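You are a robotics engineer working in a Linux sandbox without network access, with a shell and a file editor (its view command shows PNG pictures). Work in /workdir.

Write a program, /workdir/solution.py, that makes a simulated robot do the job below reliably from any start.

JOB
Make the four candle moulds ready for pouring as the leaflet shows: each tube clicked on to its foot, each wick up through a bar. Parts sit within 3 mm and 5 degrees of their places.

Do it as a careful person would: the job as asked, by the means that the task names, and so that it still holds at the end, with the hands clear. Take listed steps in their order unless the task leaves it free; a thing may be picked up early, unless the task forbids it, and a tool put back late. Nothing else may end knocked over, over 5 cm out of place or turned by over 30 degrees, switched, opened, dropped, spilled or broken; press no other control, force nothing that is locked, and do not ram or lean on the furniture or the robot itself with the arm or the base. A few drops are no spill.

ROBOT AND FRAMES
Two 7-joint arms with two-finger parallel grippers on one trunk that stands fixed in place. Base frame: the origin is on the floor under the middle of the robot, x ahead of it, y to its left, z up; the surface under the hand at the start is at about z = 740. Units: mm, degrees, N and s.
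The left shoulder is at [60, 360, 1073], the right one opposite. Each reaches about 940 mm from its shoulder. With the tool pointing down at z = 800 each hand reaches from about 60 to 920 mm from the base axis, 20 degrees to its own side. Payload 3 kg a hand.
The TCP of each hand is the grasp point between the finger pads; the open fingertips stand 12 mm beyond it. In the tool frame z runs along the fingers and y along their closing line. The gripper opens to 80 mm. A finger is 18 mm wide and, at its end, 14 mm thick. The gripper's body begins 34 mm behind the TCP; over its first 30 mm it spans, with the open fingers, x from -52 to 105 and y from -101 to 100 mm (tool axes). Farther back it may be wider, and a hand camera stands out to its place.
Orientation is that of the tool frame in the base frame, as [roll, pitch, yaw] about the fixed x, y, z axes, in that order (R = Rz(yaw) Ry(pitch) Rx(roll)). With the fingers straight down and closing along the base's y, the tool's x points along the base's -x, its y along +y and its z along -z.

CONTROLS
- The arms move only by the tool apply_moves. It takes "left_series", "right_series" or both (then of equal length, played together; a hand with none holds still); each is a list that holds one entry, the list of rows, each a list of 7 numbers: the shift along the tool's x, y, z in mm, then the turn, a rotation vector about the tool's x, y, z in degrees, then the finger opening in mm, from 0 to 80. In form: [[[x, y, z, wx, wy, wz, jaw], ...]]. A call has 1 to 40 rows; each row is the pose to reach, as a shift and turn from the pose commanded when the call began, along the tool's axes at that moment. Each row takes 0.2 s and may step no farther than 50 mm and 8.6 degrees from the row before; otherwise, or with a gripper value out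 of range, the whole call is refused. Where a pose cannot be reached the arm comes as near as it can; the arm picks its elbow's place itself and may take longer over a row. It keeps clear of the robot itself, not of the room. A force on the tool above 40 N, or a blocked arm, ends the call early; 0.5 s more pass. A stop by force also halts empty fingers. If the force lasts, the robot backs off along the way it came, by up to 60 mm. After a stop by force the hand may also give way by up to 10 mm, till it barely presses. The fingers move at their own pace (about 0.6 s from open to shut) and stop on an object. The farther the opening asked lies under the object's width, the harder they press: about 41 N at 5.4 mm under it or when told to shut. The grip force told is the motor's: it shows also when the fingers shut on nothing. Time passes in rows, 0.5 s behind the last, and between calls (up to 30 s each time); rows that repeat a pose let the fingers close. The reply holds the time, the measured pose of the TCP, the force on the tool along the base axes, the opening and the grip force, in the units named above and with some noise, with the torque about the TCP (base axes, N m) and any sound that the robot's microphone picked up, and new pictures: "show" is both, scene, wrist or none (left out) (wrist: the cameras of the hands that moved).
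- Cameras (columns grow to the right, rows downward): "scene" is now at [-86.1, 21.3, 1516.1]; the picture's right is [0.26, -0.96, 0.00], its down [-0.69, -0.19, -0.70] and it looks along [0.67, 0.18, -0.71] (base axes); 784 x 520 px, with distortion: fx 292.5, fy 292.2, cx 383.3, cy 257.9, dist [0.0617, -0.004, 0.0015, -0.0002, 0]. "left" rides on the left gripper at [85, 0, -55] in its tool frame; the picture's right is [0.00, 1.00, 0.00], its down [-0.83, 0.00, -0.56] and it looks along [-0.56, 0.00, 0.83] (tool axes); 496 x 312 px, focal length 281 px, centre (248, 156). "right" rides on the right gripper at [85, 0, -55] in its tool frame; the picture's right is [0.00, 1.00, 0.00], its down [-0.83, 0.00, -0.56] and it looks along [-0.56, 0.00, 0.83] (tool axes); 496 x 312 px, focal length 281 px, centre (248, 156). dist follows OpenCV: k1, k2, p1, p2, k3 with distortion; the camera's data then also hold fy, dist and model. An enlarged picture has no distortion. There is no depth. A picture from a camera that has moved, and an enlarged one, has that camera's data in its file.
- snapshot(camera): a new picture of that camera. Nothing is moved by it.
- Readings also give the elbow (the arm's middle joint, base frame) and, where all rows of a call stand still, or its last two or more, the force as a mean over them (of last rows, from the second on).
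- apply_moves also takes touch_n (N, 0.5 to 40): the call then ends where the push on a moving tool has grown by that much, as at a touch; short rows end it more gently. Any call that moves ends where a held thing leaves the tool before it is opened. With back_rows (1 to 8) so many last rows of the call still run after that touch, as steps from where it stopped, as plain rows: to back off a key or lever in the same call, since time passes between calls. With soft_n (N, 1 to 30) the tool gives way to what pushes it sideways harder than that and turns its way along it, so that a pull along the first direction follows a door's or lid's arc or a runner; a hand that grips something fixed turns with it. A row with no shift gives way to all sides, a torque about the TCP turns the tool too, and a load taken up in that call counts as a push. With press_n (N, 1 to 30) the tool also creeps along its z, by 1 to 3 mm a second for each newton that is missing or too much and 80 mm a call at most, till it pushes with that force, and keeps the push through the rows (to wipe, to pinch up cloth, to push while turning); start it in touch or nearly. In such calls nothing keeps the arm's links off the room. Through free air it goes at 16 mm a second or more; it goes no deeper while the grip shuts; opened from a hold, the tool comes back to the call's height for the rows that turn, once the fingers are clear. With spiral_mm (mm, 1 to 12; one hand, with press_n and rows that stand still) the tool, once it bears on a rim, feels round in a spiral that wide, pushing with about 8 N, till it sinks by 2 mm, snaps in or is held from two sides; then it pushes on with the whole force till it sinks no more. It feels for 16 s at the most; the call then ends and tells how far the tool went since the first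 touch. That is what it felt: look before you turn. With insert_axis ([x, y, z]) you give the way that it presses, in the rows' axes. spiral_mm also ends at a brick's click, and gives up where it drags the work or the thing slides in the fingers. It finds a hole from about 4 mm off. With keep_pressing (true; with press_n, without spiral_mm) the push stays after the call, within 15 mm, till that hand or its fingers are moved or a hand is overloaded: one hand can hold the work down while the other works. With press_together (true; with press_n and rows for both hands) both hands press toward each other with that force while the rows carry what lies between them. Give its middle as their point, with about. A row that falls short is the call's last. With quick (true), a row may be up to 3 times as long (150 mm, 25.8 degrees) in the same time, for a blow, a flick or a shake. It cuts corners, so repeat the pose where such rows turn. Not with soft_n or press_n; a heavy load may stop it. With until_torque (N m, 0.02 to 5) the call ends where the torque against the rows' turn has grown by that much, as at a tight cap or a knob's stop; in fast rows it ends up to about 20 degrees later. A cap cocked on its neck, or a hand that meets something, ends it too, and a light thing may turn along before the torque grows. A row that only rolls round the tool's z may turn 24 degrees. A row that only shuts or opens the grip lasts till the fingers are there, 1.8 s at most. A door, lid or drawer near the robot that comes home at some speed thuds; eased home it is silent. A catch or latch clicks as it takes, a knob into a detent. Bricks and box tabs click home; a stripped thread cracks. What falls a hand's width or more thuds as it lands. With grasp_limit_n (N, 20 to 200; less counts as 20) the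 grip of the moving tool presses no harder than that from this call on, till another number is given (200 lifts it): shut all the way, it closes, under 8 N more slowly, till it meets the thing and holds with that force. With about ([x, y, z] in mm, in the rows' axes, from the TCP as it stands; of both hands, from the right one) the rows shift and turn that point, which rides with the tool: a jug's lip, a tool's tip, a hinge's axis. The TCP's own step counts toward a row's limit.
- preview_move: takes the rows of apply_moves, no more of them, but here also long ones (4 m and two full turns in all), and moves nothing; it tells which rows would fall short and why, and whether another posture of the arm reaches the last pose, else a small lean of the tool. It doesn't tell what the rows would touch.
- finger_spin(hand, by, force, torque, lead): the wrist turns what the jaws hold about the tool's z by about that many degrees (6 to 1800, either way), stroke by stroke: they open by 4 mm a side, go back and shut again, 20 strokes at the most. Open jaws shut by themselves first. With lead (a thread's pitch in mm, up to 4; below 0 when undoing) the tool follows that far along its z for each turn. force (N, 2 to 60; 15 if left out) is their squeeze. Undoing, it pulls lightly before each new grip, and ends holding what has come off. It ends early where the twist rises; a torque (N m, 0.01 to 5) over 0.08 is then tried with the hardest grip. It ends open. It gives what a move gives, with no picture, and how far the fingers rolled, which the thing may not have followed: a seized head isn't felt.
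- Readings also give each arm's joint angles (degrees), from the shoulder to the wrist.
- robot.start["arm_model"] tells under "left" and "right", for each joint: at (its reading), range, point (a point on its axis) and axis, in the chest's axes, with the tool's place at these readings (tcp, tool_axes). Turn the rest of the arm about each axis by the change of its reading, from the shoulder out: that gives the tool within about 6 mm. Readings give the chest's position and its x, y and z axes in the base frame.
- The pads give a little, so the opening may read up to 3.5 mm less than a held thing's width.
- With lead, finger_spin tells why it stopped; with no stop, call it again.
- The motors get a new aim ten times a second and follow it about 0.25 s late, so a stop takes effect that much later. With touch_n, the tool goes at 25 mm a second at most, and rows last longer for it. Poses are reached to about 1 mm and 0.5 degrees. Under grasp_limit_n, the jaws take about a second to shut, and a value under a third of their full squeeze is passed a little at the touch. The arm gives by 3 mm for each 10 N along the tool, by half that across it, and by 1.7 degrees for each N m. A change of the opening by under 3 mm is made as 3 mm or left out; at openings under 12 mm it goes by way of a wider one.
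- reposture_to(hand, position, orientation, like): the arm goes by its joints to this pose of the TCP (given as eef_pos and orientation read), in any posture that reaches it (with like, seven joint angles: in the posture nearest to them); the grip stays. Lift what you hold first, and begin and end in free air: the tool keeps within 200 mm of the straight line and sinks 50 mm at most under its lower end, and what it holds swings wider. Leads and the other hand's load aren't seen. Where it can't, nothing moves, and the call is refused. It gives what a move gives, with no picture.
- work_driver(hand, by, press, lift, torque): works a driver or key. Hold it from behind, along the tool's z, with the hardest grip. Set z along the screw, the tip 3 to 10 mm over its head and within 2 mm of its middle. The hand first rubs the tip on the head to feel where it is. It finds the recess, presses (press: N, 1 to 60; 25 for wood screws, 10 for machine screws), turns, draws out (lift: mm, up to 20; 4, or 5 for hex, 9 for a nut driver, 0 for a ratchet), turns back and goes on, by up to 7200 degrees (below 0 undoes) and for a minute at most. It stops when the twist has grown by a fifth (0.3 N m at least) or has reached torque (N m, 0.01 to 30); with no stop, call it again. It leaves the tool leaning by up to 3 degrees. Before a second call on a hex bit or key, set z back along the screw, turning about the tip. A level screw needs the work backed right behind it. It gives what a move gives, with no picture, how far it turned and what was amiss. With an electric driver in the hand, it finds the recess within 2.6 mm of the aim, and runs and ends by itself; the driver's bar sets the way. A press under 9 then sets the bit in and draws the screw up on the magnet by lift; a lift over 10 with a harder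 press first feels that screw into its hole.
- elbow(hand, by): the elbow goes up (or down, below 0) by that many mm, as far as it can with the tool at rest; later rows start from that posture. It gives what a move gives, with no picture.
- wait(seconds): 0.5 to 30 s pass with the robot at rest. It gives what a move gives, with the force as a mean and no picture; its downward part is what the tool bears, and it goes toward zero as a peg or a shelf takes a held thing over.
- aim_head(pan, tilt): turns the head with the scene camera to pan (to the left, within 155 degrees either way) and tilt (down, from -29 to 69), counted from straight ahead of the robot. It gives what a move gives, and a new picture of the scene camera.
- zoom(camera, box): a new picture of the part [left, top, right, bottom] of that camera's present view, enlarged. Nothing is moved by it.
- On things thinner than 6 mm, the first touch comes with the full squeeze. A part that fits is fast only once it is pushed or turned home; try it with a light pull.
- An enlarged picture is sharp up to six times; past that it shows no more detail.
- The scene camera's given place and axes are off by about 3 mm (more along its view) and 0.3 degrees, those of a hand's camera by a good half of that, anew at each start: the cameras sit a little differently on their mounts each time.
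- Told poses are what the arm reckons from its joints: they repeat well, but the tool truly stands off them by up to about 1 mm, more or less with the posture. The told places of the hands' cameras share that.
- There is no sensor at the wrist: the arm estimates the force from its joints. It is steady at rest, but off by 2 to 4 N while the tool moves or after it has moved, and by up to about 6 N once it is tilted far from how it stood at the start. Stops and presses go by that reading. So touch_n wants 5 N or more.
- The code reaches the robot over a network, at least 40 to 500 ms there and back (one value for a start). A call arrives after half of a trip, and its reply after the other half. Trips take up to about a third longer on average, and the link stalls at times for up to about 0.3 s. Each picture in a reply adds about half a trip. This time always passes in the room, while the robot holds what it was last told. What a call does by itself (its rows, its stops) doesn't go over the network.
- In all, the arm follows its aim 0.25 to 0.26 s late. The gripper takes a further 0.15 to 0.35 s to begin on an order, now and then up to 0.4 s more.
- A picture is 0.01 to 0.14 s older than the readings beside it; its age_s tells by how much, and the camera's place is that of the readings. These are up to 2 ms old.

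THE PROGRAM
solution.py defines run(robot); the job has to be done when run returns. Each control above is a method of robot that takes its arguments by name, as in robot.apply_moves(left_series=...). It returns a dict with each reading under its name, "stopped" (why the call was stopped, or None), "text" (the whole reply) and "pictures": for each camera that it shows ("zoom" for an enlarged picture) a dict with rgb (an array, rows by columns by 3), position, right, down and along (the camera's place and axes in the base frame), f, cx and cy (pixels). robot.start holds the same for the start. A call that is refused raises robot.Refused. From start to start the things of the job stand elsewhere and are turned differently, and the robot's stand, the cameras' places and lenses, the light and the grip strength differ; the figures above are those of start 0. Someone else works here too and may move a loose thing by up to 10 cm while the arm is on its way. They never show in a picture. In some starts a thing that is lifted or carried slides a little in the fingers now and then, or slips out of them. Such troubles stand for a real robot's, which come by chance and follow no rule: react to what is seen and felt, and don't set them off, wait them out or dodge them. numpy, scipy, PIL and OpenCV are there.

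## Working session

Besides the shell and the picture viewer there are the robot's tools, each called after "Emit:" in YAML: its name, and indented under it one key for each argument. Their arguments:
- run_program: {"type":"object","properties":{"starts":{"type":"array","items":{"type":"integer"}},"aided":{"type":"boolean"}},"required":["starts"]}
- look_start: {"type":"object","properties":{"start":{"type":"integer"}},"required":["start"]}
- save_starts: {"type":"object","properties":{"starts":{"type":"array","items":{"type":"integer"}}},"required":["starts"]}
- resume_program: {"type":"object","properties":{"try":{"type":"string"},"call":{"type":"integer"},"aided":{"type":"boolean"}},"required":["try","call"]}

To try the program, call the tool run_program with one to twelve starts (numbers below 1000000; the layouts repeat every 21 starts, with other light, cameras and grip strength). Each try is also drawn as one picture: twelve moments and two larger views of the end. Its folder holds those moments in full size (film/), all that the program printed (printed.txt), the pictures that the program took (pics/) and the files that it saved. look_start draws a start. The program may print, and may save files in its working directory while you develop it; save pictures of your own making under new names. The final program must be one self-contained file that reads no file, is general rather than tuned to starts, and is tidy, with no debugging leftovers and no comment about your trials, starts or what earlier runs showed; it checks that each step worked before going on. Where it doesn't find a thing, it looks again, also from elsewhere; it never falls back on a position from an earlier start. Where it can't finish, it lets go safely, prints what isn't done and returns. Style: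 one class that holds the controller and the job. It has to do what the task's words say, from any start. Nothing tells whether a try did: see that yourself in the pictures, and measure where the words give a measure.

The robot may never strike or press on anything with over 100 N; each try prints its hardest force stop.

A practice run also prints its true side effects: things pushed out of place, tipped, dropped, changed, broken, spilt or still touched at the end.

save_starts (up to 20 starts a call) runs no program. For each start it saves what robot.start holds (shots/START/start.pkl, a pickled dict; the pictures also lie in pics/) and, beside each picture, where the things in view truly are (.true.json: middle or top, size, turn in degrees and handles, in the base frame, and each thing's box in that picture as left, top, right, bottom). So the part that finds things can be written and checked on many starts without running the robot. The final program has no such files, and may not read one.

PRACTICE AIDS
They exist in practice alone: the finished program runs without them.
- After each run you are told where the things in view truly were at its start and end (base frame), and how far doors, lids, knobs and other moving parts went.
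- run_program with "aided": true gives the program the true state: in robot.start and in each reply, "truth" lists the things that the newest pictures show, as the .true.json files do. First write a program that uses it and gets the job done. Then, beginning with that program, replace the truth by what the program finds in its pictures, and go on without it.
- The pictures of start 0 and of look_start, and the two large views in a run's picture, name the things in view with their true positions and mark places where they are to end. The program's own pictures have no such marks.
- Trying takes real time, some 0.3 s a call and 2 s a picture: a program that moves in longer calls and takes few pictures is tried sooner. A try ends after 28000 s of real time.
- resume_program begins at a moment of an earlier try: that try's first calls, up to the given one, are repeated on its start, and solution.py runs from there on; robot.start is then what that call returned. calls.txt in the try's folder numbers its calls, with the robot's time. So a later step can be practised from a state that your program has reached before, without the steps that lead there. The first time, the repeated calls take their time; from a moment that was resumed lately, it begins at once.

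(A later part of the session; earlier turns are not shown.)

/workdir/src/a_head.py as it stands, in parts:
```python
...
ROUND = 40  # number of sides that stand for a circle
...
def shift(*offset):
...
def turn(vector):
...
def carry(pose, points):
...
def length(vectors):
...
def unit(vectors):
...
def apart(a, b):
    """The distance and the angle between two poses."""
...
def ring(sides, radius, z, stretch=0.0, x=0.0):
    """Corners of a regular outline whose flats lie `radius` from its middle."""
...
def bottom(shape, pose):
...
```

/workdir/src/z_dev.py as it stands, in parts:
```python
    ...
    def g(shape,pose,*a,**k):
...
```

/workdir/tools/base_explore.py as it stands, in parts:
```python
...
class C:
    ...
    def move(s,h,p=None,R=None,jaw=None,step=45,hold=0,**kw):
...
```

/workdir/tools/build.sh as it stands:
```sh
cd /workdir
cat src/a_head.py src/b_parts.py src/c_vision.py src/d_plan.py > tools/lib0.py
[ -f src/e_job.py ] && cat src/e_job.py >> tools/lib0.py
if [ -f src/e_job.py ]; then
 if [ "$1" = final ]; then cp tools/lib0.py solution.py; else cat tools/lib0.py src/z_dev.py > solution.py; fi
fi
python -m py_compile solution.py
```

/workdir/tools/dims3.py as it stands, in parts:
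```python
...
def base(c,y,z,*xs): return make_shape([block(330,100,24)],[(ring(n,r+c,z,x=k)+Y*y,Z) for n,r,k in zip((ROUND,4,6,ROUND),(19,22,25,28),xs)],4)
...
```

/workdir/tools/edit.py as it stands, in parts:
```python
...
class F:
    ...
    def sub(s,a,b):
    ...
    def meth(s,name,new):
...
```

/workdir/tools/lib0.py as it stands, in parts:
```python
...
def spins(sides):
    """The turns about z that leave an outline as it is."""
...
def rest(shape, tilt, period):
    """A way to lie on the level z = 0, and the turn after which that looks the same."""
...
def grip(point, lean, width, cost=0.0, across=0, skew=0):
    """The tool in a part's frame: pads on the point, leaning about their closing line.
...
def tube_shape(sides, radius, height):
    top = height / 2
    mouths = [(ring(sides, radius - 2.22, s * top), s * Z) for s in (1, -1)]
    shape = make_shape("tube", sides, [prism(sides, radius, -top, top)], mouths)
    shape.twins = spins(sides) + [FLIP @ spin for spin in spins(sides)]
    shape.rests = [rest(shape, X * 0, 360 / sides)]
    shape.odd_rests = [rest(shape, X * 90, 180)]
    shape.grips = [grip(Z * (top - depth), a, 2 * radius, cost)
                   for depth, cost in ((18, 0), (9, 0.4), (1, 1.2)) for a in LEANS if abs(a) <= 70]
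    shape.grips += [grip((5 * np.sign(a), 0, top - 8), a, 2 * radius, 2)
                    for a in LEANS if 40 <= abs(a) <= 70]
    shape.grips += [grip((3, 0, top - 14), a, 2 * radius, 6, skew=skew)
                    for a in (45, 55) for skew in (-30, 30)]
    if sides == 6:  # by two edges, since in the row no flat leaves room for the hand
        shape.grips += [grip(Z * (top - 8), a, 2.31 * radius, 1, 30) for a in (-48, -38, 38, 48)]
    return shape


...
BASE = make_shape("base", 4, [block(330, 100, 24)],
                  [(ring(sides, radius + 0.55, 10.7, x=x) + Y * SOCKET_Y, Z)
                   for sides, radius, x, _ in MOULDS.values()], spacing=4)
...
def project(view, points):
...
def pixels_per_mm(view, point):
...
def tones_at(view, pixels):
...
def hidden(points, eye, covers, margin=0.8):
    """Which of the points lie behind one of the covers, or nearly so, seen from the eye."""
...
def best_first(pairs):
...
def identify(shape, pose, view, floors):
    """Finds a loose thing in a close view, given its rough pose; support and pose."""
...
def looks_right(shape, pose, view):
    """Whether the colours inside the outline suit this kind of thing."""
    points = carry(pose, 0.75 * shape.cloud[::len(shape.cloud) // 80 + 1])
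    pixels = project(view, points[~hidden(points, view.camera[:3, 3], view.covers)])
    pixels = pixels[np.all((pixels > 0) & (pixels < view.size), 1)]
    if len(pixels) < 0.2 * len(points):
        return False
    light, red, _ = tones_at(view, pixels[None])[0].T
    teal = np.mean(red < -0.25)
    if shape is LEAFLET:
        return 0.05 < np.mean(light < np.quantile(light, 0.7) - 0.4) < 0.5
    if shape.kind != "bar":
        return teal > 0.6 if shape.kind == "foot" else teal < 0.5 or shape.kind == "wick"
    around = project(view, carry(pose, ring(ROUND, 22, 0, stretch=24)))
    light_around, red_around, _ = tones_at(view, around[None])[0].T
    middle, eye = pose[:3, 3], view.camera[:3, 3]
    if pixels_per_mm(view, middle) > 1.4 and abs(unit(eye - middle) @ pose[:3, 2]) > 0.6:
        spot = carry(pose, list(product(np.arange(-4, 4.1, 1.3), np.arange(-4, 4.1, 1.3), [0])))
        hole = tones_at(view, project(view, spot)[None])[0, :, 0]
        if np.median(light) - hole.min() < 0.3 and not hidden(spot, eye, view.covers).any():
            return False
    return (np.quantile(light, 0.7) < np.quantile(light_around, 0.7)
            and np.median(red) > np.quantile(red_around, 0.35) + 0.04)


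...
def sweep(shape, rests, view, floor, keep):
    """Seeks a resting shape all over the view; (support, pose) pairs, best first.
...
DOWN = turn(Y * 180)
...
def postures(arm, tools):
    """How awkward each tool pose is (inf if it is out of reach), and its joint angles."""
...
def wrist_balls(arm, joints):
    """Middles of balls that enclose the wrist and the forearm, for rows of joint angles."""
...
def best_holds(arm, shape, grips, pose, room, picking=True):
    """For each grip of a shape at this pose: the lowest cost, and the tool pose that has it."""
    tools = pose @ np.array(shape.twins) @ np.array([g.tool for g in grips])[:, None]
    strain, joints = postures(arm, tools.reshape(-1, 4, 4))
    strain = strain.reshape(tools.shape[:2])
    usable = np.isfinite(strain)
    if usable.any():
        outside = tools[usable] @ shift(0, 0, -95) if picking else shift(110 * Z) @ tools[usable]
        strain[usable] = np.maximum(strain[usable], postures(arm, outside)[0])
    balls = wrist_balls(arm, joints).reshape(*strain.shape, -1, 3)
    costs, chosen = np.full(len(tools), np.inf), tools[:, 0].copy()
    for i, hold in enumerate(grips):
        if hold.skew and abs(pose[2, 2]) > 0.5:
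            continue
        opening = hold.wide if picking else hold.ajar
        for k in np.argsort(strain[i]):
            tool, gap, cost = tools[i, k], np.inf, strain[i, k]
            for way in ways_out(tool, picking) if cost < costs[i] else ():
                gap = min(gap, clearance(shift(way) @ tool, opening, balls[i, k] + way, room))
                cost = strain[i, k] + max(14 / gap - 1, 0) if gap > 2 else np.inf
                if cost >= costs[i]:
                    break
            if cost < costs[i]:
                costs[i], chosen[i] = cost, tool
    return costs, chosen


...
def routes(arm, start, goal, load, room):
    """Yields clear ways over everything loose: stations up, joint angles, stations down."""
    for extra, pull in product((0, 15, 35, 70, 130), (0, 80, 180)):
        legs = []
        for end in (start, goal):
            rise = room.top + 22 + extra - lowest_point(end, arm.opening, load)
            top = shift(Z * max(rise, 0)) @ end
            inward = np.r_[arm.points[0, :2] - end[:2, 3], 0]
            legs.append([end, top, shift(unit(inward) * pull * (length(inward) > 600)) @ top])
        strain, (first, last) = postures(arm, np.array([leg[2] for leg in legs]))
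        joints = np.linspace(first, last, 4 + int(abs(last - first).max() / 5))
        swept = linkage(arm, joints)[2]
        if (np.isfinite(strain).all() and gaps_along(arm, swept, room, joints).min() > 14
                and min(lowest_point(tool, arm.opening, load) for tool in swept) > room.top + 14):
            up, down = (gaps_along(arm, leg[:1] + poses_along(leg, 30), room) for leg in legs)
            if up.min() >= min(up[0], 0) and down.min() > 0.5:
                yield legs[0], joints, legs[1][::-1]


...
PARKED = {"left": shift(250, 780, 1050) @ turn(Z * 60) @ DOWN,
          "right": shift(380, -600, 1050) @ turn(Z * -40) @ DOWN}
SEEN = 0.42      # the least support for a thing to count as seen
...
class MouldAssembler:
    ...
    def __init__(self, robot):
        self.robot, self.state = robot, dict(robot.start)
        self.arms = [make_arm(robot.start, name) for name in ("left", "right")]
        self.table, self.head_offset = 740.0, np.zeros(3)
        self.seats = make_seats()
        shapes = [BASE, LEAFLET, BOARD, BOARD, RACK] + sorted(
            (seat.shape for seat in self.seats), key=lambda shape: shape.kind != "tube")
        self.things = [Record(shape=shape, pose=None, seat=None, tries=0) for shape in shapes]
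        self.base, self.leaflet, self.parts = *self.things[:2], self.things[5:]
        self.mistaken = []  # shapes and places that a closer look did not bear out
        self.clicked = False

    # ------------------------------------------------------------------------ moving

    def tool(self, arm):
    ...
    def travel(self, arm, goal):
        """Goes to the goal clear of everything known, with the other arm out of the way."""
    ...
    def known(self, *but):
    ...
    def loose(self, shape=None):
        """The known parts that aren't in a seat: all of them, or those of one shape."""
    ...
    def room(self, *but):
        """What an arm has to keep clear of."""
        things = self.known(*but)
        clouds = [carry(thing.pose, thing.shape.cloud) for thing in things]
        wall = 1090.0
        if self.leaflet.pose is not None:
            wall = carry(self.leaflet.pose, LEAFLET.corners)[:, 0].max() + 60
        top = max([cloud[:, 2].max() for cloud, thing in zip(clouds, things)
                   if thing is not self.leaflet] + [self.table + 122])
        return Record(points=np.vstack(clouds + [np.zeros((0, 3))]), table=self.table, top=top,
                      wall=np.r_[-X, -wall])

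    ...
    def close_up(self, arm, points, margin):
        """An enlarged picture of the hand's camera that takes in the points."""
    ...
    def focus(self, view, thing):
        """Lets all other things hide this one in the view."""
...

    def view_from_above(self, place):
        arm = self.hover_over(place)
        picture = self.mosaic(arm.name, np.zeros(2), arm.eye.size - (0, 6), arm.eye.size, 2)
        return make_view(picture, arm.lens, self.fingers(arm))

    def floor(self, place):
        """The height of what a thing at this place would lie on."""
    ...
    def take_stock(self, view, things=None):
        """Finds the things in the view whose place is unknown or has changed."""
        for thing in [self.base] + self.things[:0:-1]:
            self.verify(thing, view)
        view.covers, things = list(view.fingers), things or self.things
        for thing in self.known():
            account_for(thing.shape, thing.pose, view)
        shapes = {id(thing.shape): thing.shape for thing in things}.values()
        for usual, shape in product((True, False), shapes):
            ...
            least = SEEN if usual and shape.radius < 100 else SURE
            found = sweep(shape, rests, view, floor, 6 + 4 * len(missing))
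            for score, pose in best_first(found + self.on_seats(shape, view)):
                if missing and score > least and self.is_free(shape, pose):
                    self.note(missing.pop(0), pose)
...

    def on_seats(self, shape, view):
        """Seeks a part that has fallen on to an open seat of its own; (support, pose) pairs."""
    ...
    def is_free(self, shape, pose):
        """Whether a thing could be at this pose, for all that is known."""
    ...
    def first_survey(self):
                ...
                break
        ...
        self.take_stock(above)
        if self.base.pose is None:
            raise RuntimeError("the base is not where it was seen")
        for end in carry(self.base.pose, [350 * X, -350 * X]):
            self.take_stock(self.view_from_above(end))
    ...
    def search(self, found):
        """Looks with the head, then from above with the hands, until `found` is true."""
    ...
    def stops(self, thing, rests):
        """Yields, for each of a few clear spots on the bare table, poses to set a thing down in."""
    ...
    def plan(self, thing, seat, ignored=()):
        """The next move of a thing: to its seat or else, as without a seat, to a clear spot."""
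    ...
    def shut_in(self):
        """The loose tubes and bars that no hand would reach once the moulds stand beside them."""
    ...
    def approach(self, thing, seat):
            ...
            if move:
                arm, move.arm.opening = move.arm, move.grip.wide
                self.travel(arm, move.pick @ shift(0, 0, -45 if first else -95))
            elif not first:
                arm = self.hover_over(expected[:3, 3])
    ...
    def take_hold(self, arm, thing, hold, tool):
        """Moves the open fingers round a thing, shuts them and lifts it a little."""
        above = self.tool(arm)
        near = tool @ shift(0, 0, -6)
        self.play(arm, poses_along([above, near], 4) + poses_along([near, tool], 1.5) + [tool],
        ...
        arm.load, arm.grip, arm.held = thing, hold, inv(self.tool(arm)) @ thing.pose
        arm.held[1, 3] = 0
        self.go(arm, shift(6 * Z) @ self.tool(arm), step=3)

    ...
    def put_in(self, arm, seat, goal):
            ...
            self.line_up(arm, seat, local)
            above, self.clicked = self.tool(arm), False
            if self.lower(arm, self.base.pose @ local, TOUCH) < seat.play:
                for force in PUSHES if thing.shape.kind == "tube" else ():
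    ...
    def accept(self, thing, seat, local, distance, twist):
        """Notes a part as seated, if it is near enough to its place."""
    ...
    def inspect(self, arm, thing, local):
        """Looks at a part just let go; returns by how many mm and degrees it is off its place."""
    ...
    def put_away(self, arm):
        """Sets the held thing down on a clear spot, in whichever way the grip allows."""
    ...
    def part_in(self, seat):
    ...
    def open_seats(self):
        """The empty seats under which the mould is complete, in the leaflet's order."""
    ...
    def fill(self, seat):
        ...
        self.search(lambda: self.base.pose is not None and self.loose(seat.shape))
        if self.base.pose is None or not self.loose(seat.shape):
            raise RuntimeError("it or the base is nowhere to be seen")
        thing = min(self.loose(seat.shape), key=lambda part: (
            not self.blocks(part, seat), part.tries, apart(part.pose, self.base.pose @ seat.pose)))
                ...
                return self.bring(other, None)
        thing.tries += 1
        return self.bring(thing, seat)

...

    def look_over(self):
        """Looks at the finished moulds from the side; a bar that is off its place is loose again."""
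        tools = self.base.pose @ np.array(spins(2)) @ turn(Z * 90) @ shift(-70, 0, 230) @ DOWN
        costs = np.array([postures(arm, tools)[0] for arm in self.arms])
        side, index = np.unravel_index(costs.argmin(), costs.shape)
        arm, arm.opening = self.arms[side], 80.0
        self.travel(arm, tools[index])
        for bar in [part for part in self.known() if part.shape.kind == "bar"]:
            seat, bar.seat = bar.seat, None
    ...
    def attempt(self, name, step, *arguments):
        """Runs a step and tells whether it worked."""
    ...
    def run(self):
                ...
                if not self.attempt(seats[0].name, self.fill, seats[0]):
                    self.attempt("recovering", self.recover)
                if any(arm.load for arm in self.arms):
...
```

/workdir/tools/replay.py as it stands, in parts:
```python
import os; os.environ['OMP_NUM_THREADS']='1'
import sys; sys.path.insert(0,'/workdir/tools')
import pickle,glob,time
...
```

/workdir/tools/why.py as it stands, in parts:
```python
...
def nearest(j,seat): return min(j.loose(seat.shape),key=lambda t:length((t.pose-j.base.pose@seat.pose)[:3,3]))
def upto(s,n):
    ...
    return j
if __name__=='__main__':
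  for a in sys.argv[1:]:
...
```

View /tmp/m.png

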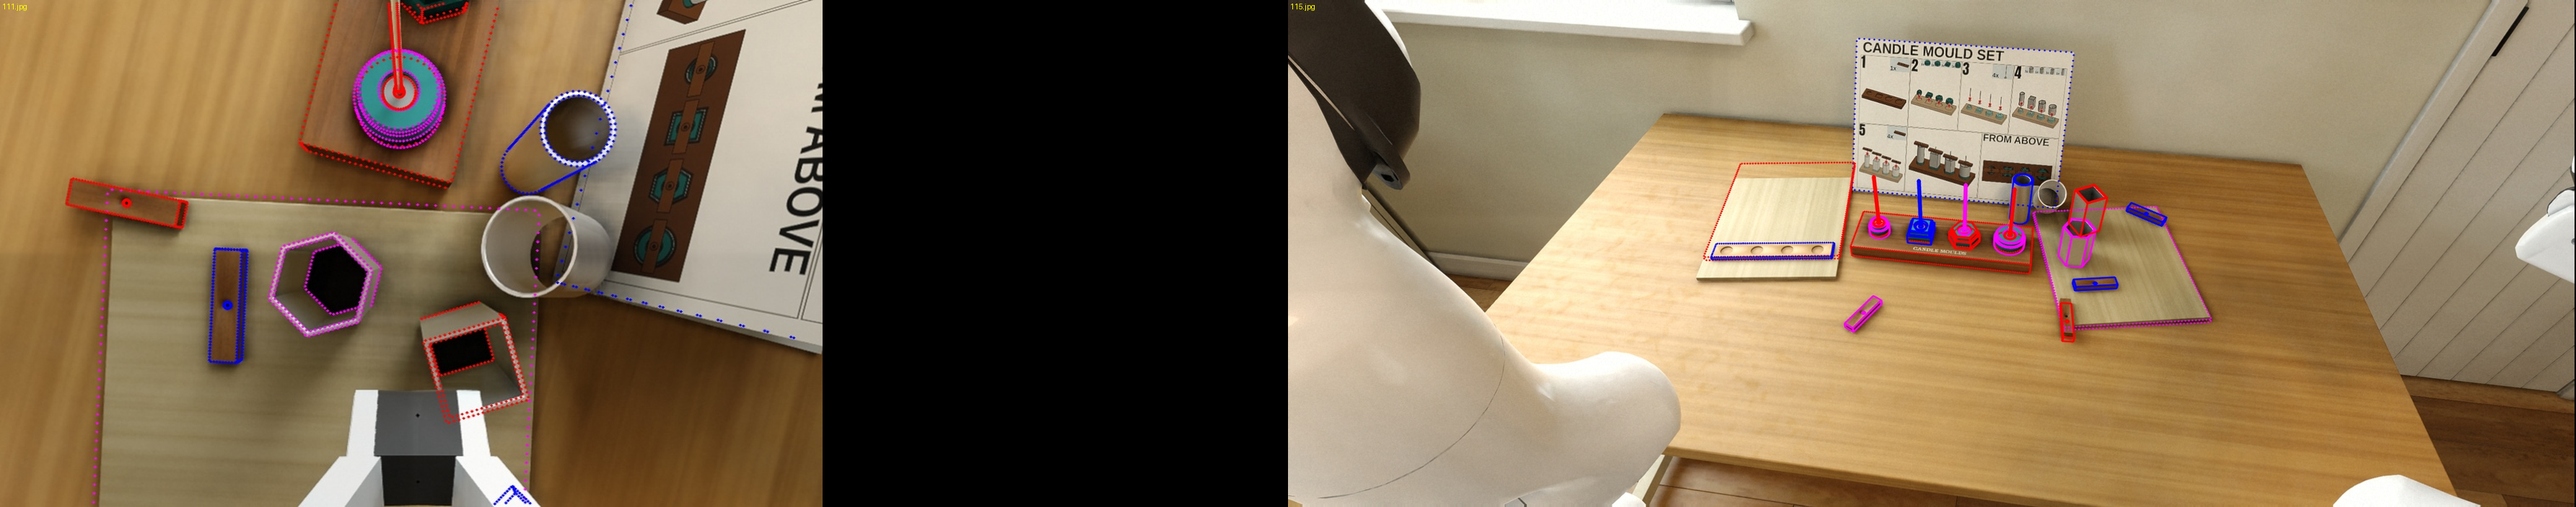

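```bash
cd /workdir && cat tools/edit.py && cp -r src /tmp/src_bak1 && cat > /tmp/e1.py <<'E'
import sys; sys.path.insert(0,'/workdir/tools')
from edit import F
with F('b_parts') as f:
    f.sub("shape.odd_rests = [rest(shape, X * 90, 180)]\n    shape.grips = [grip(Z * (top",
          "shape.odd_rests = [rest(shape, X * 90, 180)] + [rest(shape, X * a, 360) for a in (28, 58)]\n    shape.grips = [grip(Z * (top")
with F('d_plan') as f:
    f.sub("""    balls = wrist_balls(arm, joints).reshape(*strain.shape, -1, 3)
""","""    for other in room.shunned:
        strain += 5 * np.all(abs(tools - other) < (0.4, 0.4, 0.4, 15), (2, 3))
    balls = wrist_balls(arm, joints).reshape(*strain.shape, -1, 3)
""")
    f.sub("""            inward = np.r_[arm.points[0, :2] - end[:2, 3], 0]
            legs.append([end, top, shift(unit(inward) * pull * (length(inward) > 600)) @ top])
""","""            inward = np.r_[arm.points[0, :2] - end[:2, 3], 0]
            if length(inward) < 420:  # so near, the arm can't fold enough to rise straight up
                top = shift(unit(inward) * -pull / 2) @ top
            legs.append([end, top, shift(unit(inward) * pull * (length(inward) > 600)) @ top])
""")
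with F('c_vision') as f:
    f.sub("""    around = project(view, carry(pose, ring(ROUND, 22, 0, stretch=24)))
    light_around, red_around, _ = tones_at(view, around[None])[0].T
    middle, eye = pose[:3, 3], view.camera[:3, 3]
""","""    middle, eye = pose[:3, 3], view.camera[:3, 3]
    around = carry(pose, ring(ROUND, 22, 0, stretch=24))
    light_around, red_around, _ = tones_at(view, project(view, around)[None])[0].T
""")
    f.sub("""            return False
    return (np.quantile(light, 0.7) < np.quantile(light_around, 0.7)
""","""            return False
    bases = [cover for cover in view.covers if cover[0] is BASE]
    if pixels_per_mm(view, middle) > 2.5 and hidden(3 * around - 2 * eye, eye, bases).mean() > 0.3:
        return True  # the base behind it is of the same wood
    return (np.quantile(light, 0.7) < np.quantile(light_around, 0.7)
""")
with F('e_job') as f:
    f.sub("""        self.clicked = False

""","""        self.shunned = []   # tool poses at which a step went wrong
        self.move, self.clicked = None, False

""")
    f.sub("""wall=np.r_[-X, -wall])""","""wall=np.r_[-X, -wall], shunned=self.shunned)""")
    f.sub("""            found = sweep(shape, rests, view, floor, 6 + 4 * len(missing))
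            for score, pose in best_first(found + self.on_seats(shape, view)):
""","""            for score, pose in sweep(shape, rests, view, floor, 6 + 4 * len(missing)):
""")
    s=f.s if hasattr(f,'s') else None
E
python /tmp/e1.py; grep -n "def apart" -A6 src/a_head.py
```

```text
import re
class F:
    def __init__(s,n): s.p='/workdir/src/'+n+'.py'; s.t=open(s.p).read()
    def __enter__(s): return s
    def __exit__(s,*a):
        if a[0] is None: open(s.p,'w').write(s.t)
    def sub(s,a,b):
        assert s.t.count(a)==1,(s.t.count(a),a); s.t=s.t.replace(a,b)
    def fn(s,name,new):
        m=re.search(r'^def '+name+r'\(.*?(?=^\S|\Z)'.replace(r'.*?',r'.*?:\n.*?'),s.t,re.S|re.M)
        s.t=s.t[:m.start()]+(new.strip('\n')+'\n\n\n' if new else '')+s.t[m.end():]
    def meth(s,name,new):
        m=re.search(r'^    def '+name+r'\(.*?(?=^    def |^    # --|^    @|^\S|\Z)',s.t,re.S|re.M)
        s.t=s.t[:m.start()]+(new.strip('\n')+'\n\n' if new else '')+s.t[m.end():]
64:def apart(a, b):
65-    """The distance and the angle between two poses."""
66-    return length(a[:3, 3] - b[:3, 3]), length(rotation_vector(a @ inv(b)))
67-
68-
69-# ---------------------------------------------------------------------------- shapes
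70-
```

```bash
cd /workdir && L=runs/021_start41/log.txt; awk '/DROP tube/{f=1} f{print; n++} n>14{exit}' $L | grep -v "track group" | cut -c1-170; sed -n 366,372p runs/021_start41/calls.txt | cut -c1-200; grep -A1 "touch_n': 26" runs/021_start41/log.txt | cut -c1-250; grep -B2 "touch_n': 26" runs/021_start41/log.txt | grep height; ls runs/021_start41/film
```

```text
!!! DROP tube [699.8 200.4 960.6] c367
!!! c354 tube of the hexagon mould: it slipped out of the fingers
    at c369 None []
    identify tube 0.64 [699.5 201.1 809.3] tilt0.0 yaw37.1 d[-0.4  1.3  0. ] r[ 0.   0.  -0.3]  TRUE err[-0.5  0.1 -1.7] yaw157 tilt0 #110
    identify tube 0.64 [699.5 201.1 809.3] tilt0.0 yaw37.1 d[-0.4  1.3  0. ] r[ 0.   0.  -0.3]  TRUE err[-0.5  0.1 -1.7] yaw157 tilt0 #111
  stock c375 #112 
    identify tube 0.52 [700.4 201.2 809.3] tilt0.0 yaw37.0 d[0.5 1.4 0. ] r[ 0.  -0.  -0.4]  TRUE err[ 0.4  0.2 -1.7] yaw157 tilt0 #113
    identify tube 0.52 [700.4 201.2 809.3] tilt0.0 yaw37.0 d[0.5 1.4 0. ] r[ 0.  -0.  -0.4]  TRUE err[ 0.4  0.2 -1.7] yaw157 tilt0 #114
  stock c381 #115 
  stock c390 #116 tube[714 204 800]t1s59(E18); foot LOST; wick[874 296 794]t7s54(E122)
  stock c396 #117 tube[ 929 -244  757]t90s73; bar[ 841 -234  757]t10(E5)
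    identify foot 0.00 [699.9 199.8 769.3] tilt0.0 yaw37.4 d[0. 0. 0.] r[-0. -0. -0.]  TRUE err[-0.1 -1.2  0.3] yaw98 tilt0 #118
    identify foot 0.00 [699.9 199.8 769.3] tilt0.0 yaw37.4 d[0. 0. 0.] r[-0. -0. -0.]  TRUE err[-0.1 -1.2  0.3] yaw98 tilt0 #119
  stock c404 #120 tube[679 210 790]t16(E31)
  stock c410 #121 
366 680.5 s apply_moves
367 683.7 s reposture_to
368 686.1 s apply_moves
369 688.6 s apply_moves
370 691.8 s reposture_to
371 693.4 s apply_moves
372 693.8 s zoom
    c352 l 17 {'touch_n': 26} at [767.8 253.3 819.1] d[ 0.4  0.1 19.8] r[-0.2  0.2 -0.1] F [0.0, -1.9, -1.0] gap 53.4 part z805.1 stopped in row 12 (left hand): the force on the tool changed by as much as was asked; the commanded pose now lies on the
    height -1.4
--
    c1249 r 17 {'touch_n': 26} at [632.7 149.2 857.2] d[ 0.3 -0.1 19.5] r[ 0.7 -0.1  0.1] F [-3.3, 1.2, -0.9] gap 41.9 part z814.0 stopped in row 16 (right hand): the force on the tool changed by as much as was asked; the commanded pose now lies on t
    height -1.7
--
    c1274 r 17 {'touch_n': 26} at [564.8 107.8 862.5] d[ 0.3  0.1 18.7] r[-0.   0.1  0. ] F [-1.1, 0.8, -3.4] gap 35.2 part z820.5 stopped in row 12 (right hand): the force on the tool changed by as much as was asked; the commanded pose now lies on t
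    height -2.5
    height 2.2
    height 1.8
    height 2.3
00_0s.png
01_85s.png
02_178s.png
03_343s.png
04_649s.png
05_836s.png
06_1131s.png
07_1393s.png
08_1635s.png
09_1811s.png
10_2110s.png
11_2418s.png
```

```bash
cd /workdir && cat > /tmp/e2.py <<'E'
import sys; sys.path.insert(0,'/workdir/tools')
from edit import F
with F('e_job') as f:
    f.meth('on_seats','''
    def look_into(self, seat):
        """Seeks a missing part on its own seat, where it may have fallen; tells if it is there."""
        shape = seat.shape
        missing = [part for part in self.parts if part.shape is shape and part.pose is None]
        if not missing or self.base.pose is None:
            return False
        place = self.base.pose @ seat.pose
        view = self.close_up(self.beside_base(seat.pose[0, 3]), carry(place, shape.corners), 30)
        floors = bottom(shape, place) + np.array([0, min(seat.lead, 8)])
        score, pose = identify(shape, place, self.focus(view, missing[0]), floors)
        if score > SEEN:
            missing[0].pose = pose
            if shape.kind == "tube" and self.clicked:
                self.accept(missing[0], seat, seat.pose, apart(pose, place)[0], 0)
        return score > SEEN
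''')
    f.sub('''    def view_from_above(self, place):''','''    def beside_base(self, along=0):
        """Holds a hand's camera where it sees the row of seats from the side; returns its arm."""
        tools = (self.base.pose @ shift(along * X) @ np.array(spins(2)) @ turn(Z * 90)
                 @ shift(-70, 0, 230) @ DOWN)
        costs = np.array([postures(arm, tools)[0] for arm in self.arms])
        side, index = np.unravel_index(costs.argmin(), costs.shape)
        arm, arm.opening = self.arms[side], 80.0
        self.travel(arm, tools[index])
        return arm

    def view_from_above(self, place):''')
    f.meth('look_over','''
    def look_over(self):
        """Looks at the finished moulds from the side; a bar that is off its place is loose again."""
        arm = self.beside_base()
        for bar in [part for part in self.known() if part.shape.kind == "bar"]:
            seat, bar.seat = bar.seat, None
            self.accept(bar, seat, bar.seated, *self.inspect(arm, bar, bar.seated))
''')
    f.meth('recover','''
    def recover(self, seat):
        """Empties the hands and looks at where the work on a seat broke off, and at the base."""
        places = [self.tool(arm)[:3, 3] for arm in self.arms
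                  if apart(self.tool(arm), PARKED[arm.name])[0] > 50]
        move, self.move = self.move, None
        if move and move.thing.pose is not None:
            self.shunned.append(move.place if move.arm.load else move.pick)
        for arm in self.arms:
            if arm.load:
                self.put_away(arm)
        if self.table + BASE.floor in map(self.floor, places) and self.look_into(seat):
            return
        for place in places:
            self.take_stock(self.view_from_above(place))
        if self.base.pose is not None:
            self.take_stock(self.view_from_above(self.base.pose[:3, 3]))
        self.search(self.all_found)
        for other in self.open_seats():
            self.look_into(other)
''')
    f.sub('''        if self.base.pose is None or not self.loose(seat.shape):
            raise RuntimeError("it or the base is nowhere to be seen")
        thing = min(self.loose(seat.shape), key=lambda part: (''','''        if self.base.pose is None:
            raise RuntimeError("the base is nowhere to be seen")
        thing = min(self.loose(seat.shape), default=None, key=lambda part: (''')
    f.sub('''        thing.tries += 1
        return self.bring''','''        if not thing:
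            raise RuntimeError("it is nowhere to be seen")
        thing.tries += 1
        return self.bring''')
    f.sub('''                arm, move.arm.opening = move.arm, move.grip.wide
''','''                arm, move.arm.opening = move.arm, move.grip.wide
                self.move, move.thing = move, thing
''')
    f.sub('''            above, self.clicked = self.tool(arm), False
''','''            above = self.tool(arm)
''')
    f.sub('''        arm.held[1, 3] = 0
''','''        arm.held[1, 3], self.clicked = 0, False
''')
    f.sub('self.attempt("recovering", self.recover)','self.attempt("recovering", self.recover, seats[0])')
    f.sub('''        self.move, self.clicked = None, False
''','''        self.move = None    # the move that was begun last
        self.clicked = False  # whether a click was heard since the last grip
''')
E
python /tmp/e2.py && bash tools/build.sh && cat src/a_head.py | sed -n 1,66p
```

```text
"""Assembles the candle mould set: feet into the base, wicks into the feet, tubes, then bars.

Things are found by matching the edges of their shapes with the pictures. Each grip is
chosen for reach and clearance both where the part lies and where it has to go.
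Poses are 4 x 4 matrices; lengths are in mm, angles in degrees, forces in N.
"""
from itertools import chain, product
from types import SimpleNamespace as Record

import cv2
import numpy as np
from numpy.linalg import inv
from scipy.spatial import KDTree
from scipy.spatial.transform import Rotation

X, Y, Z = np.eye(3)
ROUND = 40  # number of sides that stand for a circle


# ---------------------------------------------------------------------------- poses

def shift(*offset):
    pose = np.eye(4)
    pose[:3, 3] = np.ravel(offset)
    return pose


def turn(vector):
    pose = np.eye(4)
    pose[:3, :3] = cv2.Rodrigues(np.radians(np.asarray(vector, float)))[0]
    return pose


def turned(pose, vector):
    """The pose turned about its own origin; the rotation vector is in the outer axes."""
    return shift(pose[:3, 3]) @ turn(vector) @ shift(-pose[:3, 3]) @ pose


def rotation_vector(pose):
    return Rotation.from_matrix(pose[..., :3, :3]).as_rotvec(degrees=True)


def carry(pose, points):
    return np.asarray(points) @ pose[:3, :3].T + pose[:3, 3]


def length(vectors):
    return np.linalg.norm(vectors, axis=-1)


def unit(vectors):
    return vectors / np.maximum(length(vectors), 1e-9)[..., None]


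def angle(a, b):
    return np.degrees(np.arccos(np.clip(np.sum(unit(a) * unit(b), -1), -1, 1)))


def swing(a, b):
    """The shortest rotation vector that takes direction a to direction b."""
    return unit(np.cross(a, b)) * angle(a, b)[..., None]


def apart(a, b):
    """The distance and the angle between two poses."""
    return length(a[:3, 3] - b[:3, 3]), length(rotation_vector(a @ inv(b)))
```

```bash
cd /workdir && cat > tools/drops.py <<'E'
import sys; sys.path.insert(0,'/workdir/tools')
from why import *
def case(seed):
    rng=np.random.default_rng(seed)
    s=int(rng.integers(21)); n=int(rng.choice([0,1,2,3]*2+[4,5,6,7]+[8,9,10,11]*2+[12,13,14,15]))
    j=upto(s,n); seat=j.seats[n]; sh=seat.shape; t=nearest(j,seat)
    if n>=4:
        for k,o in enumerate(j.shut_in()): o.pose=next(j.stops(o,o.shape.rests))[0]
    old=t.pose; t.pose=None
    where=rng.choice(['pick','pick','seat','way'])
    goal=j.base.pose@seat.pose
    c={'pick':old[:2,3],'seat':goal[:2,3],'way':(old[:2,3]+goal[:2,3])/2}[where]
    rests={'foot':sh.odd_rests[:2],'wick':sh.odd_rests,'tube':sh.odd_rests[:1],'bar':sh.rests+sh.odd_rests[:1]}[sh.kind]
    r=int(rng.integers(len(rests))); tree=KDTree(j.room().points)
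    for _ in range(500):
        xy=c+rng.normal(0,50,2); P=shift(*xy,0)@turn(Z*rng.uniform(0,360))@rests[r][0]
        fl={j.floor(p) for p in carry(P,sh.corners)[::3]}
        if len(fl)>1: continue
        P=shift(Z*fl.pop())@P; cl=carry(P,sh.cloud)
        L=carry(inv(j.leaflet.pose),cl)
        if tree.query(cl[cl[:,2]>cl[:,2].min()+4])[0].min()>2.5 and j.is_free(sh,P) and not ((L[:,2]<0)&(abs(L[:,1])<211)).any(): break
    t.pose=P
    return j,seat,t,'%d L%d %s %s r%d %s'%(seed,s,seat.name.replace(' of the','').replace(' mould',''),where,r,P[:3,3].round())
if __name__=='__main__':
  for seed in map(int,sys.argv[1:]):
    t0=time.time(); j,seat,t,d=case(seed); j.cur=seat; j.out=[]; seat.tries=3
    for k in range(5):
        try:
            j.fill(seat)
            if j.part_in(seat): break
        except RuntimeError as e:
            j.out.append('['+str(e)+']'); m,j.move=j.move,None
            if m and m.thing.pose is not None: j.shunned.append(m.place if m.arm.load else m.pick)
            try:
                for a in j.arms:
                    if a.load: j.put_away(a)
            except RuntimeError as e: j.out.append('[['+str(e)+']]'); break
    else: pass
    print('ok  ' if j.part_in(seat) else 'FAIL',d,','.join(j.out)[:150],'%.0fs'%(time.time()-t0),flush=True)
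E
sed -i 's/    t0=time.time(); j,seat,t,d=case(seed); j.cur=seat; j.out=\[\]; seat.tries=3/    t0=time.time(); j,seat,t,d=case(seed); j.cur=seat; j.out=[]; seat.tries=3; t.tries=-99/' tools/drops.py
time (seq 0 79 | xargs -P2 -n5 python tools/drops.py > /tmp/drops.txt 2>&1); grep -c ^ok /tmp/drops.txt; grep -v '^ok' /tmp/drops.txt; grep '^ok.*[!\[][a-z]' /tmp/drops.txt
```

```text
Still running in the background as job /tmp/bash_jobs.1000/7b79a5f2c25b (pid 8044).
```

```bash
cat /tmp/bash_jobs.1000/7b79a5f2c25b/stdout; grep "^ok.*foot" /tmp/drops.txt | cut -c1-170
```

```text
51
FAIL 2 L17 foot square pick r0 [820. 247. 762.] L10/10(39),R40/50(13),[the right arm has no clear way],[[the right arm has no clear way]] 8s
FAIL 4 L15 bar square way r1 [866.  60. 749.] [no grip reaches it],[no grip reaches it],[no grip reaches it],[no grip reaches it],[no grip reaches it] 5s
FAIL 13 L18 bar wide way r1 [598.  85. 749.] [no grip reaches it],[no grip reaches it],[no grip reaches it],[no grip reaches it],[no grip reaches it] 27s
FAIL 8 L15 foot slim pick r1 [721. 571. 754.] [no grip reaches it],[no grip reaches it],[no grip reaches it],[no grip reaches it],[no grip reaches it] 105s
Traceback (most recent call last):
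  File "/workdir/tools/drops.py", line 29, in <module>
    j.fill(seat)
    ~~~~~~^^^^^^
  File "/workdir/tools/lib0.py", line 1662, in fill
    self.search(lambda: self.base.pose is not None and self.loose(seat.shape))
    ~~~~~~~~~~~^^^^^^^^^^^^^^^^^^^^^^^^^^^^^^^^^^^^^^^^^^^^^^^^^^^^^^^^^^^^^^^
  File "/workdir/tools/lib0.py", line 1311, in search
    self.take_stock(self.head_view())
                    ~~~~~~~~~~~~~~^^
  File "/workdir/tools/lib0.py", line 1134, in head_view
    whole = make_view(self.robot.aim_head(pan=pan, tilt=45)["pictures"]["scene"])
                      ^^^^^^^^^^^^^^^^^^^
AttributeError: 'Rob' object has no attribute 'aim_head'
FAIL 26 L18 wick slim seat r0 [852. 177. 746.] [no grip reaches it],[no grip reaches it],[no grip reaches it],[no grip reaches it],[no grip reaches it] 8s
FAIL 28 L13 bar wide pick r1 [734. -86. 749.] [no grip reaches it],[no grip reaches it],[no grip reaches it],[no grip reaches it],[no grip reaches it] 25s
FAIL 32 L18 foot slim way r1 [748. 373. 754.] [no grip reaches it],[no grip reaches it],[no grip reaches it],[no grip reaches it],[no grip reaches it] 105s
FAIL 29 L19 foot hexagon seat r1 [712. 133. 778.] [no grip reaches it],[no grip reaches it],[no grip reaches it],[no grip reaches it],[no grip reaches it] 56s
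FAIL 37 L3 tube wide seat r0 [623. -49. 767.] r25/70(10),[the right arm has no clear way],[[the right arm has no clear way]] 12s
FAIL 41 L13 bar square way r1 [797. -70. 749.] [no grip reaches it],[no grip reaches it],[no grip reaches it],[no grip reaches it],[no grip reaches it] 21s
FAIL 45 L19 tube hexagon seat r0 [807. 144. 764.] [no grip reaches it],[no grip reaches it],[no grip reaches it],[no grip reaches it],[no grip reaches it] 21s
FAIL 47 L2 tube hexagon seat r0 [818. 113. 764.] [no grip reaches it],[no grip reaches it],[no grip reaches it],[no grip reaches it],[no grip reaches it] 22s
FAIL 34 L1 foot wide pick r1 [666. 620. 754.] [no grip reaches it],[no grip reaches it],[no grip reaches it],[no grip reaches it],[no grip reaches it] 134s
FAIL 50 L16 tube square seat r0 [804. 220. 761.] [no grip reaches it],[no grip reaches it],[no grip reaches it],[no grip reaches it],[no grip reaches it] 21s
FAIL 53 L15 foot wide seat r1 [859. 143. 754.] [no grip reaches it],[no grip reaches it],[no grip reaches it],[no grip reaches it],[no grip reaches it] 115s
FAIL 58 L10 foot slim seat r1 [614. 133. 754.] [no grip reaches it],[no grip reaches it],[no grip reaches it],[no grip reaches it],[no grip reaches it] 114s
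FAIL 54 L6 foot hexagon pick r1 [773. 665. 754.] [no grip reaches it],[no grip reaches it],[no grip reaches it],[no grip reaches it],[no grip reaches it] 55s
Traceback (most recent call last):
  File "/workdir/tools/drops.py", line 29, in <module>
    j.fill(seat)
    ~~~~~~^^^^^^
  File "/workdir/tools/lib0.py", line 1662, in fill
    self.search(lambda: self.base.pose is not None and self.loose(seat.shape))
    ~~~~~~~~~~~^^^^^^^^^^^^^^^^^^^^^^^^^^^^^^^^^^^^^^^^^^^^^^^^^^^^^^^^^^^^^^^
  File "/workdir/tools/lib0.py", line 1311, in search
    self.take_stock(self.head_view())
                    ~~~~~~~~~~~~~~^^
  File "/workdir/tools/lib0.py", line 1134, in head_view
    whole = make_view(self.robot.aim_head(pan=pan, tilt=45)["pictures"]["scene"])
                      ^^^^^^^^^^^^^^^^^^^
AttributeError: 'Rob' object has no attribute 'aim_head'
FAIL 64 L10 bar square way r1 [ 584. -100.  749.] [no grip reaches it],[no grip reaches it],[no grip reaches it],[no grip reaches it],[no grip reaches it] 29s
FAIL 65 L3 foot hexagon seat r1 [682.  95. 778.] [no grip reaches it],[no grip reaches it],[no grip reaches it],[no grip reaches it],[no grip reaches it] 61s
FAIL 66 L19 bar square pick r1 [ 802. -156.  749.] [no grip reaches it],[no grip reaches it],[no grip reaches it],[no grip reaches it],[no grip reaches it] 14s
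FAIL 71 L19 foot square pick r1 [539. 657. 754.] [no grip reaches it],[no grip reaches it],[no grip reaches it],[no grip reaches it],[no grip reaches it] 70s
FAIL 75 L13 foot hexagon pick r0 [778. 371. 765.] [no grip reaches it],[no grip reaches it],[no grip reaches it],[no grip reaches it],[no grip reaches it] 38s
FAIL 74 L4 bar hexagon pick r1 [604. 157. 749.] [no grip reaches it],[no grip reaches it],[no grip reaches it],[no grip reaches it],[no grip reaches it] 23s
ok   3 L17 foot square pick r0 [827. 247. 762.] L10/10(36),L40/50(11),l0/0 9s
ok   11 L2 foot slim way r0 [798. 404. 759.] L10/10(15),l50/40(11) 12s
ok   12 L12 foot square way r1 [689. 162. 778.] R40/50(15),r50/40(8) 9s
ok   20 L18 foot square pick r0 [735. 630. 762.] L10/10(10),l50/40(6) 8s
ok   24 L8 foot slim way r0 [713. 468. 759.] L10/10(36),R40/50(13),l0/0 12s
ok   25 L10 foot slim way r0 [693. 213. 783.] L10/10(17),l50/40(12) 12s
ok   30 L2 foot hexagon way r0 [688. 293. 789.] L40/50(17)w58,l0/0 3s
ok   36 L8 foot wide pick r0 [758. 652. 768.] l60/30(5) 4s
ok   44 L14 foot square way r0 [600. 215. 762.] R40/50(12),l0/0 4s
ok   60 L3 foot slim pick r0 [737. 405. 759.] L10/10(35),L40/40(34),L40/50(13),l0/0 21s
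```

```bash
cd /workdir && cat > /tmp/t.py <<'E'
import sys; sys.path.insert(0,'/workdir/tools')
from drops import *
for seed in map(int,sys.argv[1:]):
    j,seat,t,d=case(seed); print(d); sh=t.shape; room=j.room(t)
    lean=lambda g: int(round(np.degrees(np.arctan2(-g.tool[0,2],-g.tool[2,2]))))
    def show(pose,picking=True):
        for a in j.arms:
            c,T=best_holds(a,sh,sh.grips,pose,room,picking)
            print('  ',a.name,pose[:3,3],pose[:3,2],{(i,lean(sh.grips[i])):round(float(c[i]),1) for i in np.flatnonzero(np.isfinite(c))})
    show(t.pose)
    for p in next(j.stops(t,sh.odd_rests[:1] if sh.kind=='foot' else sh.rests)): show(p)
E
python /tmp/t.py 8 66 | cut -c1-330
```

```text
8 L15 foot slim pick r1 [721. 571. 754.]
   left [720.9 571.4 753.5] [-0. -0. -1.] {(np.int64(11), -160): 4.2}
   right [720.9 571.4 753.5] [-0. -0. -1.] {}
   left [520.    0.  758.9] [ 0. -1.  0.] {(np.int64(9), 40): 2.3, (np.int64(10), 50): 0.8, (np.int64(12), -140): 2.7, (np.int64(13), -120): 1.2, (np.int64(14), -100): 1.5, (np.int64(15), -80): 4.1, (np.int64(16), -60): 5.3, (np.int64(21), 40): 1.9, (np.int64(22), 60): 0.5, (np.int64(23), 80): 0.1, (np.int64(24), 100): 0.2, (np.
   right [520.    0.  758.9] [ 0. -1.  0.] {(np.int64(9), 40): 2.7, (np.int64(10), 50): 1.7, (np.int64(12), -140): 2.2, (np.int64(13), -120): 0.5, (np.int64(14), -100): 0.1, (np.int64(15), -80): 0.1, (np.int64(16), -60): 1.9, (np.int64(21), 40): 2.7, (np.int64(22), 60): 1.2, (np.int64(23), 80): 1.6, (np.int64(24), 100): 4.2, (np
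   left [520.    0.  758.9] [ 1. -0.  0.] {(np.int64(10), 50): 0.9, (np.int64(12), -140): 8.3, (np.int64(13), -120): 3.4, (np.int64(14), -100): 0.4, (np.int64(15), -80): 0.4, (np.int64(16), -60): 1.0, (np.int64(22), 60): 0.5, (np.int64(23), 80): 0.1, (np.int64(24), 100): 0.2, (np.int64(25), 120): 3.5, (np.int64(35), -50): 4.0}
   right [520.    0.  758.9] [ 1. -0.  0.] {(np.int64(10), 50): 0.9, (np.int64(12), -140): 8.3, (np.int64(13), -120): 3.4, (np.int64(14), -100): 0.4, (np.int64(15), -80): 0.4, (np.int64(16), -60): 1.0, (np.int64(22), 60): 0.5, (np.int64(23), 80): 0.1, (np.int64(24), 100): 0.2, (np.int64(25), 120): 3.5, (np.int64(35), -50): 4.0}
   left [520.    0.  758.9] [0. 1. 0.] {(np.int64(9), 40): 2.7, (np.int64(10), 50): 1.7, (np.int64(12), -140): 2.2, (np.int64(13), -120): 0.5, (np.int64(14), -100): 0.1, (np.int64(15), -80): 0.1, (np.int64(16), -60): 1.9, (np.int64(21), 40): 2.7, (np.int64(22), 60): 1.2, (np.int64(23), 80): 1.6, (np.int64(24), 100): 4.2, (np.int
   right [520.    0.  758.9] [0. 1. 0.] {(np.int64(9), 40): 2.3, (np.int64(10), 50): 0.8, (np.int64(12), -140): 2.7, (np.int64(13), -120): 1.2, (np.int64(14), -100): 1.5, (np.int64(15), -80): 4.1, (np.int64(16), -60): 4.2, (np.int64(21), 40): 1.9, (np.int64(22), 60): 0.5, (np.int64(23), 80): 0.1, (np.int64(24), 100): 0.2, (np.in
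   left [520.    0.  758.9] [-1.  0.  0.] {(np.int64(9), 40): 8.3, (np.int64(10), 50): 5.9, (np.int64(13), -120): 0.5, (np.int64(14), -100): 0.1, (np.int64(15), -80): 0.1, (np.int64(16), -60): 3.4, (np.int64(21), 40): 8.2, (np.int64(22), 60): 3.3, (np.int64(23), 80): 0.4, (np.int64(24), 100): 0.4, (np.int64(25), 120): 1.0, (np.i
   right [520.    0.  758.9] [-1.  0.  0.] {(np.int64(9), 40): 8.3, (np.int64(10), 50): 5.9, (np.int64(13), -120): 0.5, (np.int64(14), -100): 0.1, (np.int64(15), -80): 0.1, (np.int64(16), -60): 3.3, (np.int64(21), 40): 8.2, (np.int64(22), 60): 3.3, (np.int64(23), 80): 0.4, (np.int64(24), 100): 0.4, (np.int64(25), 120): 1.0, (np.
66 L19 bar square pick r1 [ 802. -156.  749.]
   left [ 802.4 -155.9  748.8] [0.2 1.  0. ] {}
   right [ 802.4 -155.9  748.8] [0.2 1.  0. ] {}
   left [520.   0. 745.] [0. 0. 1.] {(np.int64(0), -50): 11.5, (np.int64(1), -40): 0.8, (np.int64(2), -30): 0.5, (np.int64(3), -20): 0.2, (np.int64(4), -10): 0.1, (np.int64(5), 0): 0.0, (np.int64(6), 10): 0.2, (np.int64(7), 20): 0.6, (np.int64(8), 30): 2.1, (np.int64(11), -50): 11.6, (np.int64(12), -40): 1.5, (np.int64(13), -30)
   right [520.   0. 745.] [0. 0. 1.] {(np.int64(0), -50): 11.5, (np.int64(1), -40): 0.8, (np.int64(2), -30): 0.5, (np.int64(3), -20): 0.2, (np.int64(4), -10): 0.1, (np.int64(5), 0): 0.0, (np.int64(6), 10): 0.2, (np.int64(7), 20): 0.6, (np.int64(8), 30): 2.1, (np.int64(11), -50): 11.6, (np.int64(12), -40): 1.5, (np.int64(13), -30
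   left [520.   0. 745.] [0. 0. 1.] {(np.int64(0), -50): 5.4, (np.int64(1), -40): 0.9, (np.int64(2), -30): 0.5, (np.int64(3), -20): 0.3, (np.int64(4), -10): 0.1, (np.int64(5), 0): 0.1, (np.int64(6), 10): 0.3, (np.int64(7), 20): 0.5, (np.int64(8), 30): 2.0, (np.int64(11), -50): 5.4, (np.int64(12), -40): 0.9, (np.int64(13), -30): 
   right [520.   0. 745.] [0. 0. 1.] {(np.int64(1), -40): 2.8, (np.int64(2), -30): 0.4, (np.int64(3), -20): 0.2, (np.int64(4), -10): 0.0, (np.int64(5), 0): 0.0, (np.int64(6), 10): 0.4, (np.int64(7), 20): 1.3, (np.int64(8), 30): 2.8, (np.int64(13), -30): 0.4, (np.int64(14), -20): 0.2, (np.int64(15), -10): 0.0, (np.int64(16), 0): 
   left [520.   0. 745.] [0. 0. 1.] {(np.int64(0), -50): 5.4, (np.int64(1), -40): 0.8, (np.int64(2), -30): 0.5, (np.int64(3), -20): 0.2, (np.int64(4), -10): 0.1, (np.int64(5), 0): 0.0, (np.int64(6), 10): 0.2, (np.int64(7), 20): 0.8, (np.int64(8), 30): 3.1, (np.int64(11), -50): 6.0, (np.int64(12), -40): 0.8, (np.int64(13), -30): 
   right [520.   0. 745.] [0. 0. 1.] {(np.int64(0), -50): 5.4, (np.int64(1), -40): 0.8, (np.int64(2), -30): 0.5, (np.int64(3), -20): 0.2, (np.int64(4), -10): 0.1, (np.int64(5), 0): 0.0, (np.int64(6), 10): 0.2, (np.int64(7), 20): 0.8, (np.int64(8), 30): 3.1, (np.int64(11), -50): 5.9, (np.int64(12), -40): 0.8, (np.int64(13), -30):
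   left [520.   0. 745.] [0. 0. 1.] {(np.int64(1), -40): 2.9, (np.int64(2), -30): 0.4, (np.int64(3), -20): 0.2, (np.int64(4), -10): 0.0, (np.int64(5), 0): 0.0, (np.int64(6), 10): 0.4, (np.int64(7), 20): 1.3, (np.int64(8), 30): 2.8, (np.int64(13), -30): 0.4, (np.int64(14), -20): 0.2, (np.int64(15), -10): 0.0, (np.int64(16), 0): 0
   right [520.   0. 745.] [0. 0. 1.] {(np.int64(0), -50): 5.3, (np.int64(1), -40): 0.9, (np.int64(2), -30): 0.5, (np.int64(3), -20): 0.3, (np.int64(4), -10): 0.1, (np.int64(5), 0): 0.1, (np.int64(6), 10): 0.3, (np.int64(7), 20): 0.5, (np.int64(8), 30): 2.0, (np.int64(11), -50): 5.3, (np.int64(12), -40): 0.9, (np.int64(13), -30):
```

```bash
cd /workdir && cat > /tmp/t.py <<'E'
import sys; sys.path.insert(0,'/workdir/tools')
from drops import *
for seed in map(int,sys.argv[1:]):
    j,seat,t,d=case(seed); print(d); sh=t.shape; room=j.room(t,*j.loose())
    lean=lambda g: int(round(np.degrees(np.arctan2(-g.tool[0,2],-g.tool[2,2]))))
    def show(pose,picking=True):
        for a in j.arms:
            c,T=best_holds(a,sh,sh.grips,pose,room,picking)
            print('  ',a.name,pose[:3,3],pose[:3,2],' '.join('%d/%d:%.1f'%(i,lean(sh.grips[i]),c[i]) for i in np.flatnonzero(np.isfinite(c))))
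    show(t.pose)
    for p in next(j.stops(t,sh.odd_rests[:1] if sh.kind=='foot' else sh.rests))[:1]: show(p)
    m=j.plan(t,seat,j.loose()); print(m and m.cost)
E
python /tmp/t.py 8 29 66 | cut -c1-230
```

```text
8 L15 foot slim pick r1 [721. 571. 754.]
   left [720.9 571.4 753.5] [-0. -0. -1.] 11/-160:0.3 26/140:0.9 27/160:0.2 28/180:0.0
   right [720.9 571.4 753.5] [-0. -0. -1.] 
   left [520.    0.  758.9] [ 0. -1.  0.] 9/40:2.3 10/50:0.8 12/-140:2.7 13/-120:1.2 14/-100:1.5 15/-80:4.1 16/-60:5.3 21/40:1.9 22/60:0.5 23/80:0.1 24/100:0.2 25/120:1.9 35/-50:7.2
   right [520.    0.  758.9] [ 0. -1.  0.] 9/40:2.7 10/50:1.7 12/-140:2.2 13/-120:0.5 14/-100:0.1 15/-80:0.1 16/-60:1.9 21/40:2.7 22/60:1.2 23/80:1.6 24/100:4.2 25/120:4.2 35/-50:5.1
None
29 L19 foot hexagon seat r1 [712. 133. 778.]
   left [711.7 132.6 777.5] [ 0. -0. -1.] 11/-160:0.4 12/-140:3.7 26/140:1.1 27/160:0.2 28/180:0.0
   right [711.7 132.6 777.5] [ 0. -0. -1.] 11/-160:0.2 12/-140:3.3 25/120:4.6 26/140:3.7 27/160:1.5
   left [480. -40. 765.] [ 0. -1.  0.] 41/-46:5.9
   right [480. -40. 765.] [ 0. -1.  0.] 41/-46:4.0
None
66 L19 bar square pick r1 [ 802. -156.  749.]
   left [ 802.4 -155.9  748.8] [0.2 1.  0. ] 
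   right [ 802.4 -155.9  748.8] [0.2 1.  0. ] 
   left [520.   0. 745.] [0. 0. 1.] 0/-50:11.5 1/-40:0.8 2/-30:0.5 3/-20:0.2 4/-10:0.1 5/0:0.0 6/10:0.2 7/20:0.6 8/30:2.1 11/-50:11.6 12/-40:1.5 13/-30:0.5 14/-20:0.2 15/-10:0.1 16/0:0.0 17/10:0.1 18/20:0.6 19/30:2.1 22/-50:7.0 23
   right [520.   0. 745.] [0. 0. 1.] 0/-50:11.5 1/-40:0.8 2/-30:0.5 3/-20:0.2 4/-10:0.1 5/0:0.0 6/10:0.2 7/20:0.6 8/30:2.1 11/-50:11.6 12/-40:1.5 13/-30:0.5 14/-20:0.2 15/-10:0.1 16/0:0.0 17/10:0.1 18/20:0.6 19/30:2.1 22/-50:6.9 2
None
```

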